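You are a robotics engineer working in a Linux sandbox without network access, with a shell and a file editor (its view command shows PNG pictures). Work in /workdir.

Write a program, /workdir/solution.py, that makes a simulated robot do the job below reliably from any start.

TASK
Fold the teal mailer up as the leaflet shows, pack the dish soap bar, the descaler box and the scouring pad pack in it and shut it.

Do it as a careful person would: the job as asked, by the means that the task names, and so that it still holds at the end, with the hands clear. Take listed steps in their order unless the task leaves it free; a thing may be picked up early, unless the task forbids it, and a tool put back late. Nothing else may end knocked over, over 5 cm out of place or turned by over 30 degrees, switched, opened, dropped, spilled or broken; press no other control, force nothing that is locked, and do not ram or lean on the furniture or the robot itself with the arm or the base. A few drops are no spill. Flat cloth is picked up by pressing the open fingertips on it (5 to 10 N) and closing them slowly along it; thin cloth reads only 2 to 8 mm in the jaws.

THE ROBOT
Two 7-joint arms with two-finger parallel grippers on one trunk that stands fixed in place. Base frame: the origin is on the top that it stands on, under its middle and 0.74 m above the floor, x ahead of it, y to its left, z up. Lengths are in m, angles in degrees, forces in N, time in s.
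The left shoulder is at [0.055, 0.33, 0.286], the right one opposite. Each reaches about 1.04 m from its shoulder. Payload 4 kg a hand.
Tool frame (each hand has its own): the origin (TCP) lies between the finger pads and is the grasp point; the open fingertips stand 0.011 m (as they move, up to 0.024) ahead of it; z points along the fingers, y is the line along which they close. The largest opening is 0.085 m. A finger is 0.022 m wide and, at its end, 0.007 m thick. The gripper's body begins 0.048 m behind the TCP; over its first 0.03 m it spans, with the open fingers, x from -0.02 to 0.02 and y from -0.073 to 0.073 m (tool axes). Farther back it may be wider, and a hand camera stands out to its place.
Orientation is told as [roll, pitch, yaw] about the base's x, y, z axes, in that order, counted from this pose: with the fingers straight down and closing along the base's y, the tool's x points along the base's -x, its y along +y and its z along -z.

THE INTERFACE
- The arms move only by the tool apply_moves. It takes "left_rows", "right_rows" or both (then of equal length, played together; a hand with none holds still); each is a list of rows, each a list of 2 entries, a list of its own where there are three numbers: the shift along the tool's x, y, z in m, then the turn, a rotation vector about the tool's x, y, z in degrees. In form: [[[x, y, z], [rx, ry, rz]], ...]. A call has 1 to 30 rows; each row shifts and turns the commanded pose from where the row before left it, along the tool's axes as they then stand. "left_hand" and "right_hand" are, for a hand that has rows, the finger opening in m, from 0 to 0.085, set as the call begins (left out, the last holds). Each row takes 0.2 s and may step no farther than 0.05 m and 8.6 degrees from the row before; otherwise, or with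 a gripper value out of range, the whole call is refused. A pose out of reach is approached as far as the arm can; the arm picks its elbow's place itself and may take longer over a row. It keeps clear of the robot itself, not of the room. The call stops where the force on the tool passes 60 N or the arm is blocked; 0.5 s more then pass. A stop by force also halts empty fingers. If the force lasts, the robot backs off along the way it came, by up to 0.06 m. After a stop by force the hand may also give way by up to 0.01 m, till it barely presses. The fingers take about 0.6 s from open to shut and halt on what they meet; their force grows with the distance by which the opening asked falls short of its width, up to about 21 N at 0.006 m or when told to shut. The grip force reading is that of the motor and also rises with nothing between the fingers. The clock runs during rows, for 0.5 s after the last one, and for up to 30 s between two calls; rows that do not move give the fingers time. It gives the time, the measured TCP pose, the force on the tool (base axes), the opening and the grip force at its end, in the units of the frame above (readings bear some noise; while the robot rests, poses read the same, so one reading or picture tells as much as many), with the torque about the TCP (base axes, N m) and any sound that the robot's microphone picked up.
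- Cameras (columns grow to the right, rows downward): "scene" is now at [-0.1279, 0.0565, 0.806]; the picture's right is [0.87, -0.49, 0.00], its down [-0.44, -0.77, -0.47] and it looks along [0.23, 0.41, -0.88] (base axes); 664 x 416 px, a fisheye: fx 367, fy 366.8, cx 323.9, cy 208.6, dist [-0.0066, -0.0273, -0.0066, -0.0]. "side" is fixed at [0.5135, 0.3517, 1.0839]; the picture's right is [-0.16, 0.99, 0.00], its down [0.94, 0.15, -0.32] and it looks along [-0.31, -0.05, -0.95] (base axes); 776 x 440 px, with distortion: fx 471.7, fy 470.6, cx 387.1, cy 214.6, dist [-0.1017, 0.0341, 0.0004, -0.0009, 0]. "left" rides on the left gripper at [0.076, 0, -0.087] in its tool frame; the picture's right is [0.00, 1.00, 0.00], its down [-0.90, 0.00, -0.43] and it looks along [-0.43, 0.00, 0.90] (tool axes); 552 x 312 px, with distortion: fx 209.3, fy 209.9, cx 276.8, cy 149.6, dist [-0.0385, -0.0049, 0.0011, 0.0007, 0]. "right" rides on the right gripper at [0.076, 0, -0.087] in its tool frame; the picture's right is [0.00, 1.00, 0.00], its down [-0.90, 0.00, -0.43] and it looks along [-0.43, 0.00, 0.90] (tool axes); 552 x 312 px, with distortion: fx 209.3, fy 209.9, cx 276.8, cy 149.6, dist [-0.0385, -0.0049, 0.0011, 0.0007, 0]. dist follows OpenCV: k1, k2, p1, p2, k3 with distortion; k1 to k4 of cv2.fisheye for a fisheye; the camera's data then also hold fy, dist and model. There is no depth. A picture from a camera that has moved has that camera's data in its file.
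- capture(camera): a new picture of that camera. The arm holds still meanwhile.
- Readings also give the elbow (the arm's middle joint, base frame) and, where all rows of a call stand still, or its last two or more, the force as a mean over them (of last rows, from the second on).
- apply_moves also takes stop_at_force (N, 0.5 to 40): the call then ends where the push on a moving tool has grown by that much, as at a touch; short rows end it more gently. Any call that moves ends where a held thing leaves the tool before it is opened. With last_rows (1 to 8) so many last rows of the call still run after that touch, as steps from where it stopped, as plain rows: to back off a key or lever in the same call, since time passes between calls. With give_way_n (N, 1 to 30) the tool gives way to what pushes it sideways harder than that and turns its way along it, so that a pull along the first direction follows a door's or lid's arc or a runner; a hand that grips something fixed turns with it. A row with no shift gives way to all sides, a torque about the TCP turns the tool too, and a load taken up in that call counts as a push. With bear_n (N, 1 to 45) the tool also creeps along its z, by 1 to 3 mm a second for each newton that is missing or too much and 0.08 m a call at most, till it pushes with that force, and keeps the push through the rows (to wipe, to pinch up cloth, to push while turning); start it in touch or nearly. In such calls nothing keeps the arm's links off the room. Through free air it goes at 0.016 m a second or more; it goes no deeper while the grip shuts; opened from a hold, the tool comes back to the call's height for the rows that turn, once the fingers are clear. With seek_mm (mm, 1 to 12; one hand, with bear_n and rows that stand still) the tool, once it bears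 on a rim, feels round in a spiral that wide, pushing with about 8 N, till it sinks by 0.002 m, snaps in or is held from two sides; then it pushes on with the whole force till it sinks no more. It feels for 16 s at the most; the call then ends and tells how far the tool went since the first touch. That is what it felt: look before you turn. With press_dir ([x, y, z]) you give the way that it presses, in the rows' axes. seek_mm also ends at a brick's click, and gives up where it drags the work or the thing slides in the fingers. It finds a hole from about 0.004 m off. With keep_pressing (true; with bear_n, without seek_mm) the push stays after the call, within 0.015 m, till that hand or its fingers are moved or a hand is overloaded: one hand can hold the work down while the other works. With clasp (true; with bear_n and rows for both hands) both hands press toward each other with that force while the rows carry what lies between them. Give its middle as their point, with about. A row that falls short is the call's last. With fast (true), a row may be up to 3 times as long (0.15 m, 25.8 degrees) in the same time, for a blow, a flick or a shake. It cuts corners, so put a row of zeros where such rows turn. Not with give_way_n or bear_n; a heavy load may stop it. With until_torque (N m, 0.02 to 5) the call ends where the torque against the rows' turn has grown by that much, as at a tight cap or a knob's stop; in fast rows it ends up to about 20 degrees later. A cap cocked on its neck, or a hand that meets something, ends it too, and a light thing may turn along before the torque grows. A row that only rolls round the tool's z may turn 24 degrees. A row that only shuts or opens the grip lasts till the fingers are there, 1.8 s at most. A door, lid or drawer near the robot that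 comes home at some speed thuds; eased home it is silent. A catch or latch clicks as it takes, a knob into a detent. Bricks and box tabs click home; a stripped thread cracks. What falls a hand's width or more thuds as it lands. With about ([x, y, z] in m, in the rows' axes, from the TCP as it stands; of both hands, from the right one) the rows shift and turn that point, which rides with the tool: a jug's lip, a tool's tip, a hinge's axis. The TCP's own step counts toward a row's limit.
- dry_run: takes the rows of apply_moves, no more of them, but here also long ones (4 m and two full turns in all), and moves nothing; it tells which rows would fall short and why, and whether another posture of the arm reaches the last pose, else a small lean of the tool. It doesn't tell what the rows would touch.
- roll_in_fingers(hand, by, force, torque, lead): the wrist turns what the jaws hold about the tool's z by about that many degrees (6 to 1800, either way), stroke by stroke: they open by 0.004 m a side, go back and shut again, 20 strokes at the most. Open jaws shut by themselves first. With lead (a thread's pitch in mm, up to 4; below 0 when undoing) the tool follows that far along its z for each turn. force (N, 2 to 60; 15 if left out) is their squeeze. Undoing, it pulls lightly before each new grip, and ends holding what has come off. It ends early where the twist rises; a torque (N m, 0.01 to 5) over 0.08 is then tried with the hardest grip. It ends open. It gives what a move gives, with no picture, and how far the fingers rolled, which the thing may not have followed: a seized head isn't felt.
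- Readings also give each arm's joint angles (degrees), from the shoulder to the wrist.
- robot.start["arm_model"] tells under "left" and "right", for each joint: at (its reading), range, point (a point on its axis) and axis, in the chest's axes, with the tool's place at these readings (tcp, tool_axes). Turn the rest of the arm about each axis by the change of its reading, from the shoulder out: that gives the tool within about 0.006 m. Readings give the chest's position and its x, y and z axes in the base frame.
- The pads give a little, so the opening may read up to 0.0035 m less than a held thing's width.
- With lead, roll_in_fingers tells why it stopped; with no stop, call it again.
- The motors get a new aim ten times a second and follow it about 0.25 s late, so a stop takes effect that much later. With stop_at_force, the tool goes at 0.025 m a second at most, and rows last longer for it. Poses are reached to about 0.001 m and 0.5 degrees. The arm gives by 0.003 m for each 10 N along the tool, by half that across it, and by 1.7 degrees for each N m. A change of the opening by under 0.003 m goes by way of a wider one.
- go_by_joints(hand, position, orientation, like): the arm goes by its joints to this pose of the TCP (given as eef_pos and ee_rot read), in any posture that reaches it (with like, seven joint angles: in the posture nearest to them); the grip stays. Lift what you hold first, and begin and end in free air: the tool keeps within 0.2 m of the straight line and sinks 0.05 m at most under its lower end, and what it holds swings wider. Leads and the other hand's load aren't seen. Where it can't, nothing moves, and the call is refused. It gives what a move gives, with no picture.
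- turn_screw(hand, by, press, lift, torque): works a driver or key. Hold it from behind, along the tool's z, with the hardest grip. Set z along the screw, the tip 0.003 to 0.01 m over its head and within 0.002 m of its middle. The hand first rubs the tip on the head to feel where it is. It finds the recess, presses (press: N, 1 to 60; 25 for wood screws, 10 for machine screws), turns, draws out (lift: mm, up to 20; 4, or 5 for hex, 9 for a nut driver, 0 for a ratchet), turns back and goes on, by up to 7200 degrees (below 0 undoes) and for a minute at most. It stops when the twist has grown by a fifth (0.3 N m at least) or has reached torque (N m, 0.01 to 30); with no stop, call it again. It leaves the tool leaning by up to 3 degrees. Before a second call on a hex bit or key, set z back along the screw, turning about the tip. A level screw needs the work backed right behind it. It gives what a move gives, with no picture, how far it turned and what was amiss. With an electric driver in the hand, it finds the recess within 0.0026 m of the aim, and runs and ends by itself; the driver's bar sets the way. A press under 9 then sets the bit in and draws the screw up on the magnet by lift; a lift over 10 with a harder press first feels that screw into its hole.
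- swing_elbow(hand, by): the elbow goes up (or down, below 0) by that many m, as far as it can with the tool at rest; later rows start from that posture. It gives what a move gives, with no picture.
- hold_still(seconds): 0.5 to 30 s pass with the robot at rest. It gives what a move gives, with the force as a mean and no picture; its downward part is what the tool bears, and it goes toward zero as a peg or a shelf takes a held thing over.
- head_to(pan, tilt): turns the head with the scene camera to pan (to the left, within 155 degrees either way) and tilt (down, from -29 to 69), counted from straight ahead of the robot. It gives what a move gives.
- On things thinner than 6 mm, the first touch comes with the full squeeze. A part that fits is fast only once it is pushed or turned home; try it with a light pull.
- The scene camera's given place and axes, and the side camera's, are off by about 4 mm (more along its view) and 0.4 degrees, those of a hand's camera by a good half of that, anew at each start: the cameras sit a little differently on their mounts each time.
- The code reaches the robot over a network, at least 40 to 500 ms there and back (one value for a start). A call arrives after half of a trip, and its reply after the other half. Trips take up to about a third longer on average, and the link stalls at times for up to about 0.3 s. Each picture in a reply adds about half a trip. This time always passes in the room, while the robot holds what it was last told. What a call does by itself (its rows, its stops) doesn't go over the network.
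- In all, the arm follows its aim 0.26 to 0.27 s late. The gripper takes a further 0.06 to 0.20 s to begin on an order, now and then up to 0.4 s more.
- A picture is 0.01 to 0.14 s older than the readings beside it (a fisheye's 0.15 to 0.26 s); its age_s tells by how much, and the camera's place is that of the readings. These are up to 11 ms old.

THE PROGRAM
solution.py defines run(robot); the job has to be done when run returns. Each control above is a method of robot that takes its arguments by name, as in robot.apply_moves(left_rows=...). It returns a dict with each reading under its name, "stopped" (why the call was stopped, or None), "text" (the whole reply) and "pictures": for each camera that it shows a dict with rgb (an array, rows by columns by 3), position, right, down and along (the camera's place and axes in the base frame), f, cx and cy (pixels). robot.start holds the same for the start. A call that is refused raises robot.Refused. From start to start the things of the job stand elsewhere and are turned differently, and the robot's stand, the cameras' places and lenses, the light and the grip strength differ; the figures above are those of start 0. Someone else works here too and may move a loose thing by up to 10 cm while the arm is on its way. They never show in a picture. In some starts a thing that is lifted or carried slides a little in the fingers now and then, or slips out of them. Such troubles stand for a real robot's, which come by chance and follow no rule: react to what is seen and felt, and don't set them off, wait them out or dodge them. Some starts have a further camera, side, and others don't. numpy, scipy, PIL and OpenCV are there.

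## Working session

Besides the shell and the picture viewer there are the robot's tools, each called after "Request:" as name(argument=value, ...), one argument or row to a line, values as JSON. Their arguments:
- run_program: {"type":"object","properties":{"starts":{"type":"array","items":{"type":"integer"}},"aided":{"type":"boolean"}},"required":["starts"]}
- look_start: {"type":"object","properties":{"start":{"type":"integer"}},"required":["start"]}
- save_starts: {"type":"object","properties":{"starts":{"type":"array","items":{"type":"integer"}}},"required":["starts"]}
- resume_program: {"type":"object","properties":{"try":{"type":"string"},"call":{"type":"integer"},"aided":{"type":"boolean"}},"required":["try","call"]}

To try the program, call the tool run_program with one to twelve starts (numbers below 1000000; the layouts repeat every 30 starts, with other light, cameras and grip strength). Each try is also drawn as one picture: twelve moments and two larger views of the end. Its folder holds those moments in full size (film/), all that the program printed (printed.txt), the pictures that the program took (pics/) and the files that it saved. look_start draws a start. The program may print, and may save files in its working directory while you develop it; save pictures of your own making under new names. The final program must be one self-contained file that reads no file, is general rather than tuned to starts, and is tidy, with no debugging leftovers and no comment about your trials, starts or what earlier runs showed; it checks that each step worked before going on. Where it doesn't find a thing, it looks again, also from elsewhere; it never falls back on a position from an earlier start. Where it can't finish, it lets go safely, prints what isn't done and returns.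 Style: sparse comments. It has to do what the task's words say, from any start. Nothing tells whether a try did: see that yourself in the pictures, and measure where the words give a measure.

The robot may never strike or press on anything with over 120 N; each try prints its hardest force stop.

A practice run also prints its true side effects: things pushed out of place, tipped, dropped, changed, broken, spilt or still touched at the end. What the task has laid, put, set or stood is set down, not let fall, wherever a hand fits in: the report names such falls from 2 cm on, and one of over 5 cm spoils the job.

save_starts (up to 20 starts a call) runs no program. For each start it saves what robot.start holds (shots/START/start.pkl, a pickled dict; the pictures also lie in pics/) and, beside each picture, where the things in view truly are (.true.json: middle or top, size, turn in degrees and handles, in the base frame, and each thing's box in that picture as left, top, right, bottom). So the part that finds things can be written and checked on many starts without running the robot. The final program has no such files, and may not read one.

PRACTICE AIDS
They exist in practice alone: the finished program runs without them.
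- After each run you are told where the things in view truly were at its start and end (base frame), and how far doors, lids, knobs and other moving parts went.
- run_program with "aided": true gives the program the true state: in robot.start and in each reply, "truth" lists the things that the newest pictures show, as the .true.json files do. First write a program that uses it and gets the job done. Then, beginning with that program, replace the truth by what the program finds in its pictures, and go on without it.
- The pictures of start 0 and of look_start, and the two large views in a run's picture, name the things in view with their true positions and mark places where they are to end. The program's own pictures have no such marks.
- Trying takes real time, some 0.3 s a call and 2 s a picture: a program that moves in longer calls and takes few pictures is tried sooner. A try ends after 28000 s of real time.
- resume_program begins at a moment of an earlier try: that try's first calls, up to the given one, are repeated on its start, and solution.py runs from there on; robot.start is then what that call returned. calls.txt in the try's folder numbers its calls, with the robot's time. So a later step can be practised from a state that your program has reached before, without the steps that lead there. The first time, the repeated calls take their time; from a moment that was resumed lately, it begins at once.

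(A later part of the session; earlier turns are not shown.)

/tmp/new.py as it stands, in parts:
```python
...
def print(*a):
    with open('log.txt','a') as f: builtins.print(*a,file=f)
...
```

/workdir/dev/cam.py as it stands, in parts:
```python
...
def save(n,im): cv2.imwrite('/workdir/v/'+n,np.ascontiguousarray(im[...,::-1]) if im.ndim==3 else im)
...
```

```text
truly, parts that move: teal mailer right front ear turns from 90 (shut) to 0 (open) degrees: -0 at the start, -31.8 to 157.7 on the way, 89.5 at the end; teal mailer right outer wall turns from 90 (shut) to 0 (open) degrees: -0 at the start, -0.1 to 90.3 on the way, 89.7 at the end; teal mailer right wall top turns from 90 (shut) to 0 (open) degrees: 0 at the start, 0 to 80.4 on the way, 79.5 at the end; teal mailer front wall turns from 90 (shut) to 0 (open) degrees: -0 at the start, -0 to 148.4 on the way, 89.2 at the end; teal mailer right inner wall turns from 90 (shut) to 0 (open) degrees: 0 at the start, 0 to 111.2 on the way, 99.9 at the end; teal mailer right back ear turns from 90 (shut) to 0 (open) degrees: 0 at the start, -20.7 to 149.1 on the way, 89.5 at the end; teal mailer back wall turns from 90 (shut) to 0 (open) degrees: -0 at the start, -0 to 145.9 on the way, 91 at the end; teal mailer left front ear turns from 90 (shut) to 0 (open) degrees: -0 at the start, -31.8 to 156.7 on the way, 89.5 at the end
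packing the dish soap bar: the left arm fell short of its aim
packing the descaler box: the right arm fell short of its aim
packing the descaler box: the right arm fell short of its aim
packing the scouring pad pack: the fingers did not get hold of the scouring pad pack

start 193: the program ran to its end; ended at 1772 s after 903 calls; force stops 0; side effects: none; picture: runs/095_start193/film.png
truly, at the start (base frame, m): teal mailer middle [0.289, -0.324, 0.002], turned 123.0 degrees; dish soap bar middle [0.022, 0.213, 0.009], turned -39.0 degrees; teal mailer inside top [0.286, -0.326, 0.003], turned 123.0 degrees; descaler box middle [0.243, 0.236, 0.008], turned -63.0 degrees; scouring pad pack middle [0.144, -0.031, 0.008], turned -109.0 degrees; teal mailer left inner wall middle [0.403, -0.499, 0.002], turned to 0.0 degrees (shut 90.0, open 0.0); teal mailer left wall top middle [0.381, -0.467, 0.002], turned to 0.0 degrees (shut 90.0, open 0.0); teal mailer left outer wall middle [0.36, -0.433, 0.002], turned to -0.0 degrees (shut 90.0, open 0.0); teal mailer left front ear middle [0.424, -0.371, 0.002], turned to -0.0 degrees (shut 90.0, open 0.0); union nut middle [0.36, 0.07, 0.013], turned 92.0 degrees; teal mailer left back ear middle [0.277, -0.467, 0.002], turned to 0.0 degrees (shut 90.0, open 0.0); teal mailer front wall middle [0.363, -0.276, 0.002], turned to -0.0 degrees (shut 90.0, open 0.0); teal mailer right front ear middle [0.301, -0.182, 0.002], turned to -0.0 degrees (shut 90.0, open 0.0); teal mailer left lid wing middle [0.201, -0.511, 0.002], turned to 0.0 degrees (shut 90.0, open 0.0); teal mailer back wall middle [0.214, -0.373, 0.002], turned to -0.0 degrees (shut 90.0, open 0.0); teal mailer lid middle [0.141,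 -0.42, 0.002], turned to -0.0 degrees (shut 90.0, open 0.0)
truly, at the end (base frame, m): teal mailer middle [0.318, -0.176, 0.002], turned -127.0 degrees; dish soap bar middle [0.323, -0.18, 0.012], turned 143.0 degrees; teal mailer inside top [0.321, -0.178, 0.003], turned -127.0 degrees; descaler box middle [0.319, -0.179, 0.028], turned 144.0 degrees; scouring pad pack middle [0.322, -0.178, 0.044], turned 144.0 degrees; teal mailer right wall top middle [0.265, -0.248, 0.075], turned to 78.7 degrees (shut 90.0, open 0.0); teal mailer lid middle [0.318, -0.176, 0.073], turned to 90.8 degrees (shut 90.0, open 0.0); teal mailer right lid wing middle [0.272, -0.241, 0.046], turned to 94.6 degrees (shut 90.0, open 0.0); teal mailer right back ear middle [0.288, -0.265, 0.036], turned to 89.5 degrees (shut 90.0, open 0.0); teal mailer back wall middle [0.36, -0.207, 0.038], turned to 91.0 degrees (shut 90.0, open 0.0); teal mailer right inner wall middle [0.267, -0.245, 0.04], turned to 100.6 degrees (shut 90.0, open 0.0); teal mailer right outer wall middle [0.263, -0.251, 0.038], turned to 89.7 degrees (shut 90.0, open 0.0); teal mailer left wall top middle [0.372, -0.103, 0.075], turned to 80.4 degrees (shut 90.0, open 0.0); teal mailer right front ear middle [0.241, -0.231, 0.037], turned to 89.5 degrees (shut 90.0, open 0.0); teal mailer tuck flap middle [0.278, -0.146, 0.038], turned to 88.9 degrees (shut 90.0, open 0.0); teal mailer front wall middle [0.276, -0.144, 0.038], turned to 89.3 degrees (shut 90.0, open 0.0)
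truly, parts that move: teal mailer left inner wall turns from 90 (shut) to 0 (open) degrees: 0 at the start, 0 to 111.2 on the way, 98.9 at the end; teal mailer left wall top turns from 90 (shut) to 0 (open) degrees: 0 at the start, 0 to 98.1 on the way, 80.4 at the end; teal mailer left outer wall turns from 90 (shut) to 0 (open) degrees: -0 at the start, -10.7 to 90 on the way, 89.7 at the end; teal mailer left front ear turns from 90 (shut) to 0 (open) degrees: -0 at the start, -28.8 to 157.7 on the way, 89.5 at the end; teal mailer left back ear turns from 90 (shut) to 0 (open) degrees: 0 at the start, -21.9 to 162.6 on the way, 89.6 at the end; teal mailer front wall turns from 90 (shut) to 0 (open) degrees: -0 at the start, -0 to 147.7 on the way, 89.3 at the end; teal mailer right front ear turns from 90 (shut) to 0 (open) degrees: -0 at the start, -28.8 to 159.4 on the way, 89.5 at the end; teal mailer left lid wing turns from 90 (shut) to 0 (open) degrees: 0 at the start, 0 to 166.8 on the way, 94.4 at the end
folding the ears in: the mailer is not where it was
packing the dish soap bar: stopped in row 3 (left hand): the held thing left the tool; the commanded pose is now the measured one
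packing the descaler box: no free way for the right arm
packing the descaler box: the right arm fell short of its aim

start 195: the program ran to its end; ended at 1580 s after 832 calls; force stops 0; side effects: none; picture: runs/095_start195/film.png
truly, at the start (base frame, m): teal mailer middle [0.228, -0.289, 0.002], turned 69.0 degrees; dish soap bar middle [0.17, 0.286, 0.009], turned -18.0 degrees; teal mailer inside top [0.224, -0.288, 0.003], turned 69.0 degrees; descaler box middle [0.308, 0.231, 0.008], turned -173.0 degrees; scouring pad pack middle [0.186, 0.004, 0.008], turned 14.0 degrees; union nut middle [0.31, 0.12, 0.013], turned 92.0 degrees; teal mailer front wall middle [0.31, -0.321, 0.002], turned to -0.0 degrees (shut 90.0, open 0.0); teal mailer left front ear middle [0.269, -0.427, 0.002], turned to -0.0 degrees (shut 90.0, open 0.0); teal mailer right front ear middle [0.35, -0.215, 0.002], turned to -0.0 degrees (shut 90.0, open 0.0); teal mailer right inner wall middle [0.303, -0.094, 0.002], turned to 0.0 degrees (shut 90.0, open 0.0); teal mailer right wall top middle [0.289, -0.131, 0.002], turned to 0.0 degrees (shut 90.0, open 0.0)
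truly, at the end (base frame, m): teal mailer middle [0.277, -0.146, 0.002], turned -151.0 degrees; dish soap bar middle [0.282, -0.147, 0.012], turned 120.0 degrees; teal mailer inside top [0.279, -0.15, 0.003], turned -151.0 degrees; descaler box middle [0.279, -0.148, 0.028], turned 119.0 degrees; scouring pad pack middle [0.278, -0.15, 0.044], turned 118.0 degrees; teal mailer lid middle [0.277, -0.146, 0.074], turned to 90.0 degrees (shut 90.0, open 0.0); teal mailer right wall top middle [0.198, -0.189, 0.075], turned to 86.0 degrees (shut 90.0, open 0.0); teal mailer back wall middle [0.302, -0.192, 0.038], turned to 91.0 degrees (shut 90.0, open 0.0); teal mailer right lid wing middle [0.207, -0.186, 0.047], turned to 94.0 degrees (shut 90.0, open 0.0); teal mailer left wall top middle [0.356, -0.103, 0.075], turned to 81.2 degrees (shut 90.0, open 0.0); teal mailer right back ear middle [0.212, -0.214, 0.036], turned to 89.5 degrees (shut 90.0, open 0.0); teal mailer right inner wall middle [0.201, -0.187, 0.039], turned to 93.4 degrees (shut 90.0, open 0.0); teal mailer right outer wall middle [0.195, -0.191, 0.038], turned to 89.6 degrees (shut 90.0, open 0.0); teal mailer left lid wing middle [0.348, -0.109, 0.047], turned to 95.6 degrees (shut 90.0, open 0.0); teal mailer right front ear middle [0.184, -0.163, 0.037], turned to 89.5 degrees (shut 90.0, open 0.0); teal mailer left back ear middle [0.37, -0.128, 0.036], turned to 89.5 degrees (shut 90.0, open 0.0)
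truly, parts that move: teal mailer front wall turns from 90 (shut) to 0 (open) degrees: -0 at the start, -0 to 148.4 on the way, 89.2 at the end; teal mailer left front ear turns from 90 (shut) to 0 (open) degrees: -0 at the start, -31.7 to 156.6 on the way, 89.5 at the end; teal mailer right front ear turns from 90 (shut) to 0 (open) degrees: -0 at the start, -31.7 to 156.5 on the way, 89.5 at the end; teal mailer right inner wall turns from 90 (shut) to 0 (open) degrees: 0 at the start, 0 to 110.9 on the way, 93.4 at the end; teal mailer right wall top turns from 90 (shut) to 0 (open) degrees: 0 at the start, 0 to 87.2 on the way, 86 at the end; teal mailer right outer wall turns from 90 (shut) to 0 (open) degrees: -0 at the start, -0 to 90.2 on the way, 89.6 at the end; teal mailer left outer wall turns from 90 (shut) to 0 (open) degrees: -0 at the start, -5.6 to 90.3 on the way, 89.7 at the end; teal mailer left wall top turns from 90 (shut) to 0 (open) degrees: 0 at the start, 0 to 98.2 on the way, 81.2 at the end

start 197: the program ran to its end; ended at 1702 s after 809 calls; force stops 0; side effects: none; picture: runs/095_start197/film.png
truly, at the start (base frame, m): teal mailer middle [0.307, -0.368, 0.002], turned 79.0 degrees; dish soap bar middle [0.266, 0.182, 0.009], turned -126.0 degrees; teal mailer inside top [0.304, -0.367, 0.003], turned 79.0 degrees; descaler box middle [0.149, 0.18, 0.008], turned -142.0 degrees; scouring pad pack middle [0.121, -0.036, 0.008], turned -91.0 degrees; teal mailer left front ear middle [0.372, -0.495, 0.002], turned to -0.0 degrees (shut 90.0, open 0.0); teal mailer left inner wall middle [0.268, -0.573, 0.002], turned to 0.0 degrees (shut 90.0, open 0.0); teal mailer left wall top middle [0.276,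 -0.535, 0.002], turned to 0.0 degrees (shut 90.0, open 0.0); teal mailer left outer wall middle [0.283, -0.496, 0.002], turned to -0.0 degrees (shut 90.0, open 0.0); teal mailer front wall middle [0.395, -0.384, 0.002], turned to -0.0 degrees (shut 90.0, open 0.0); union nut middle [0.36, 0.07, 0.013], turned 92.0 degrees; teal mailer left back ear middle [0.2, -0.463, 0.002], turned to 0.0 degrees (shut 90.0, open 0.0); teal mailer right inner wall middle [0.346, -0.162, 0.002], turned to 0.0 degrees (shut 90.0, open 0.0); teal mailer right wall top middle [0.339, -0.201, 0.002], turned to 0.0 degrees (shut 90.0, open 0.0); teal mailer right front ear middle [0.415, -0.273, 0.002], turned to -0.0 degrees (shut 90.0, open 0.0); teal mailer back wall middle [0.22, -0.351, 0.002], turned to -0.0 degrees (shut 90.0, open 0.0)
truly, at the end (base frame, m): teal mailer middle [0.34, -0.094, 0.002], turned -179.0 degrees; dish soap bar middle [0.339, -0.097, 0.012], turned 92.0 degrees; teal mailer inside top [0.34, -0.098, 0.003], turned -179.0 degrees; descaler box middle [0.342, -0.097, 0.028], turned -89.0 degrees; scouring pad pack middle [0.339, -0.094, 0.044], turned -89.0 degrees; teal mailer lid middle [0.34, -0.094, 0.073], turned to 90.2 degrees (shut 90.0, open 0.0); teal mailer left wall top middle [0.43, -0.092, 0.075], turned to 77.9 degrees (shut 90.0, open 0.0); teal mailer right wall top middle [0.25, -0.096, 0.075], turned to 81.2 degrees (shut 90.0, open 0.0); teal mailer back wall middle [0.341, -0.146, 0.038], turned to 91.0 degrees (shut 90.0, open 0.0); teal mailer left front ear middle [0.429, -0.062, 0.037], turned to 89.5 degrees (shut 90.0, open 0.0); teal mailer left lid wing middle [0.419, -0.094, 0.047], turned to 95.9 degrees (shut 90.0, open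 0.0); teal mailer right lid wing middle [0.262, -0.097, 0.047], turned to 98.9 degrees (shut 90.0, open 0.0); teal mailer left back ear middle [0.431, -0.12, 0.036], turned to 89.5 degrees (shut 90.0, open 0.0); teal mailer right back ear middle [0.25, -0.124, 0.036], turned to 89.5 degrees (shut 90.0, open 0.0); teal mailer left inner wall middle [0.426, -0.092, 0.04], turned to 101.4 degrees (shut 90.0, open 0.0); teal mailer left outer wall middle [0.433, -0.092, 0.038], turned to 89.7 degrees (shut 90.0, open 0.0)
truly, parts that move: teal mailer left front ear turns from 90 (shut) to 0 (open) degrees: -0 at the start, -32.5 to 156.1 on the way, 89.5 at the end; teal mailer left inner wall turns from 90 (shut) to 0 (open) degrees: 0 at the start, 0 to 122.7 on the way, 101.4 at the end; teal mailer left wall top turns from 90 (shut) to 0 (open) degrees: 0 at the start, 0 to 82.1 on the way, 77.9 at the end; teal mailer left outer wall turns from 90 (shut) to 0 (open) degrees: -0 at the start, -3.6 to 90.3 on the way, 89.7 at the end; teal mailer front wall turns from 90 (shut) to 0 (open) degrees: -0 at the start, -0 to 148.6 on the way, 89.3 at the end; teal mailer left back ear turns from 90 (shut) to 0 (open) degrees: 0 at the start, -21.7 to 148.5 on the way, 89.5 at the end; teal mailer right inner wall turns from 90 (shut) to 0 (open) degrees: 0 at the start, -0.1 to 110.2 on the way, 98.2 at the end; teal mailer right wall top turns from 90 (shut) to 0 (open) degrees: 0 at the start, 0 to 97.9 on the way, 81.2 at the end
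```

```bash
cd /workdir; for d in runs/095_*; do echo "${d:14}: $(tr '\n' ';' < $d/printed.txt | cut -c1-400)"; done
```

```text
178: 
179: packing the dish soap bar: the dish soap bar is not where it was;
180: 
183: 
184: packing the descaler box: the fingers did not get hold of the descaler box;
186: 
188: 
189: 
191: packing the dish soap bar: the left arm fell short of its aim;packing the descaler box: the right arm fell short of its aim;packing the descaler box: the right arm fell short of its aim;packing the scouring pad pack: the fingers did not get hold of the scouring pad pack;
193: folding the ears in: the mailer is not where it was;packing the dish soap bar: stopped in row 3 (left hand): the held thing left the tool; the commanded pose is now the measured one;packing the descaler box: no free way for the right arm;packing the descaler box: the right arm fell short of its aim;
195: 
197: 
```

```bash
cd /workdir && cp solution.py solution095.py.bak && cp -r src src095 2>/dev/null; ls runs | grep 095; ls runs/095_start193 runs/095_start193/film; wc -l solution.py; grep -n "open(\|truth\|imwrite\|pickle\|\.save" solution.py; grep -n "#" solution.py | head -60
```

```text
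095_start178
095_start179
095_start180
095_start183
095_start184
095_start186
095_start188
095_start189
095_start191
095_start193
095_start195
095_start197
runs/095_start193:
calls.txt
film
film.png
pics
printed.txt
solution.py

runs/095_start193/film:
00_0s.png
01_115s.png
02_405s.png
03_646s.png
04_859s.png
05_1098s.png
06_1236s.png
07_1424s.png
08_1536s.png
09_1605s.png
10_1701s.png
11_1772s.png
1845 solution.py
108:# ---------------------------------------------------------------- the mailer
109:# Flat blank in mm: u to the right, v towards the lid. name: parent, hinge point, hinge axis, outline.
227:# ---------------------------------------------------------------- the arms, as chains of spheres
440:        unfolded = 2 * norm(centres[..., len(HAND) - 1, :] - SHOULDER[hand]) - 0.465  # a fully folded arm throws its elbow aside
496:        self.barred.append((hand, path[0]))  # till the arm has got there
512:# ---------------------------------------------------------------- seeing
514:# hue, its spread where pale and where vivid, least vividness
647:        if isinstance(model, Thing):  # its sides may be too dark to show the colour
828:        if abs((seen - hold)[0, 3]) < 0.007:  # more is likelier glare than a slide
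833:# ---------------------------------------------------------------- where to work
1260:# ---------------------------------------------------------------- the steps, as poses in the mailer's frame
1753:        for pose, grip in zip(press, (None, *SPANS[1:])):  # the fingers widen, or they would clamp the corner and lift it
```

```bash
cd /workdir && cmp solution.py runs/095_start193/solution.py && echo same; python3 -c "
from PIL import Image
import glob
ims=[]
for d in sorted(glob.glob('runs/095_start*')):
    f=sorted(glob.glob(d+'/film/*.png'))[-1]
    im=Image.open(f).convert('RGB'); print(f, im.size); ims.append(im)
w,h=ims[0].size
s=500/w
W,H=500,int(h*s)
o=Image.new('RGB',(W*4,H*3))
for i,im in enumerate(ims): o.paste(im.resize((W,H)),((i%4)*W,(i//4)*H))
o.save('/tmp/ends095.png')
"; for d in runs/095_start*; do echo "== $d"; tail -n 4 $d/printed.txt | cut -c1-200; done
```

```text
same
runs/095_start178/film/11_1719s.png (640, 400)
runs/095_start179/film/11_1644s.png (640, 400)
runs/095_start180/film/11_1527s.png (640, 400)
runs/095_start183/film/11_1589s.png (640, 400)
runs/095_start184/film/11_1589s.png (640, 400)
runs/095_start186/film/11_1395s.png (640, 400)
runs/095_start188/film/11_1687s.png (640, 400)
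runs/095_start189/film/11_1580s.png (640, 400)
runs/095_start191/film/11_1846s.png (640, 400)
runs/095_start193/film/11_1772s.png (640, 400)
runs/095_start195/film/11_1580s.png (640, 400)
runs/095_start197/film/11_1702s.png (640, 400)
== runs/095_start178
== runs/095_start179
packing the dish soap bar: the dish soap bar is not where it was
== runs/095_start180
== runs/095_start183
== runs/095_start184
packing the descaler box: the fingers did not get hold of the descaler box
== runs/095_start186
== runs/095_start188
== runs/095_start189
== runs/095_start191
packing the dish soap bar: the left arm fell short of its aim
packing the descaler box: the right arm fell short of its aim
packing the descaler box: the right arm fell short of its aim
packing the scouring pad pack: the fingers did not get hold of the scouring pad pack
== runs/095_start193
folding the ears in: the mailer is not where it was
packing the dish soap bar: stopped in row 3 (left hand): the held thing left the tool; the commanded pose is now the measured one
packing the descaler box: no free way for the right arm
packing the descaler box: the right arm fell short of its aim
== runs/095_start195
== runs/095_start197
```

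View /tmp/ends095.png

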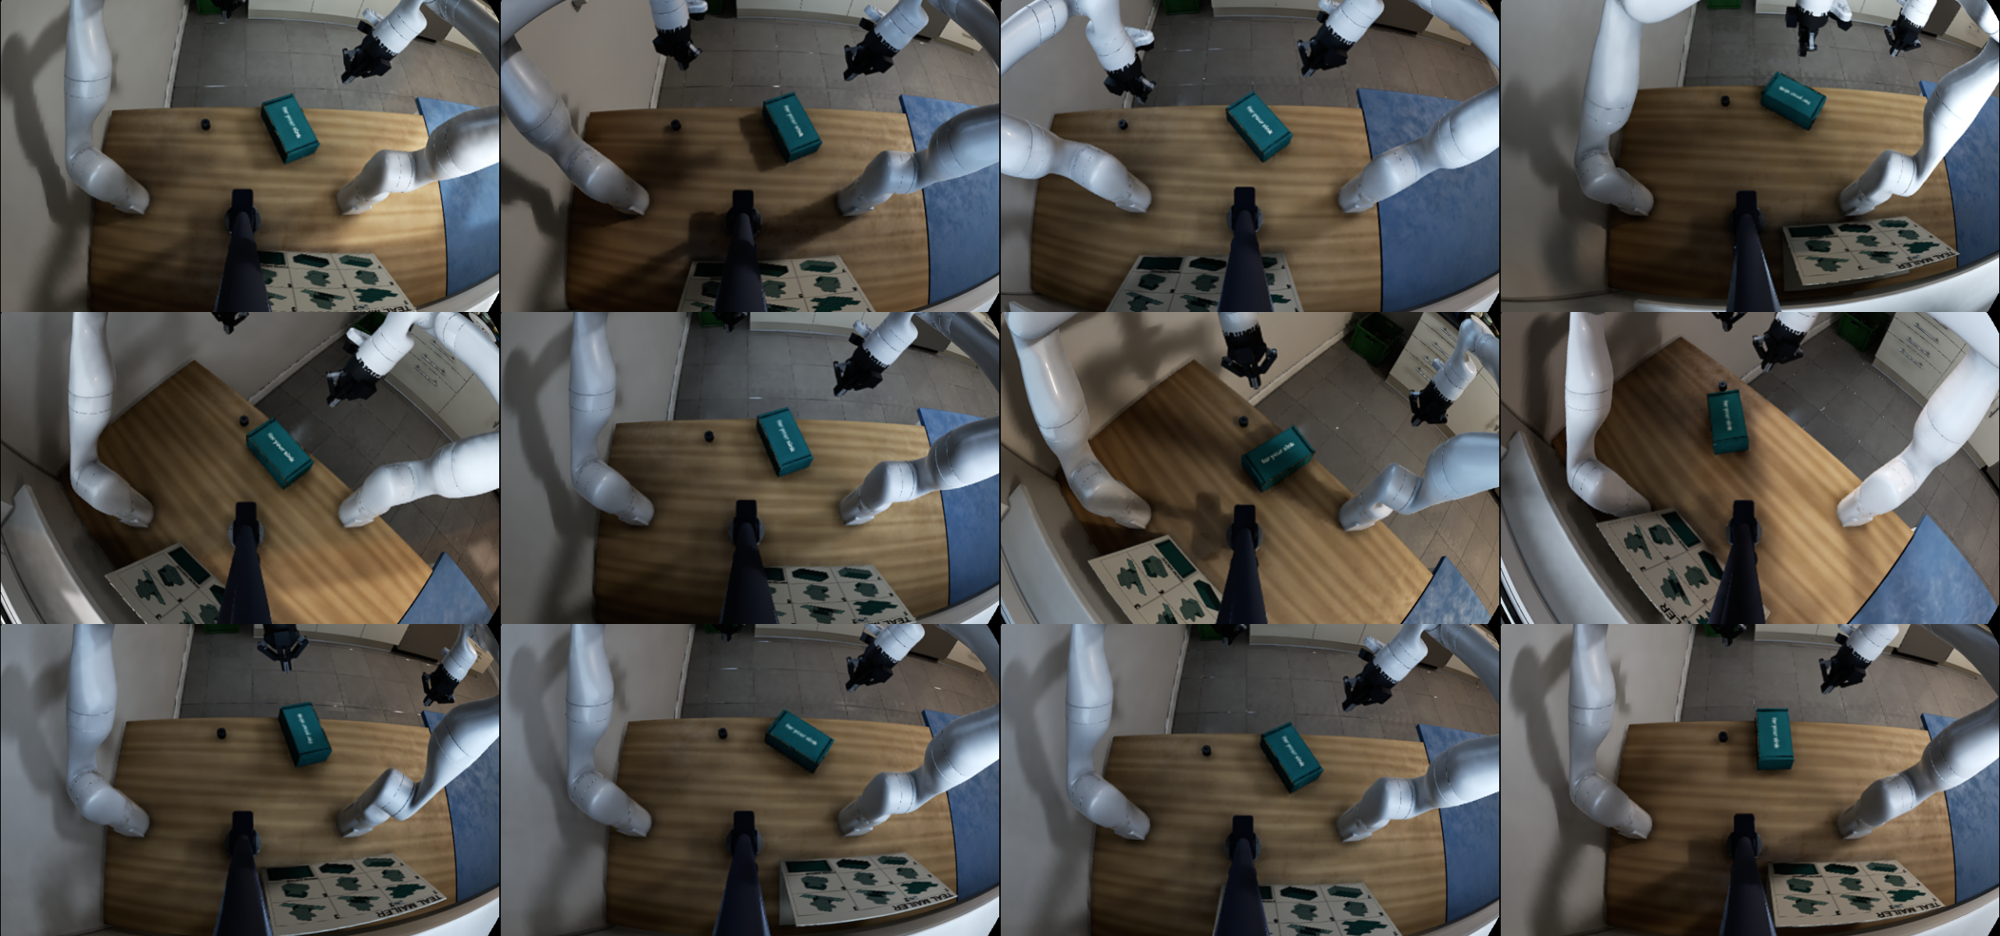

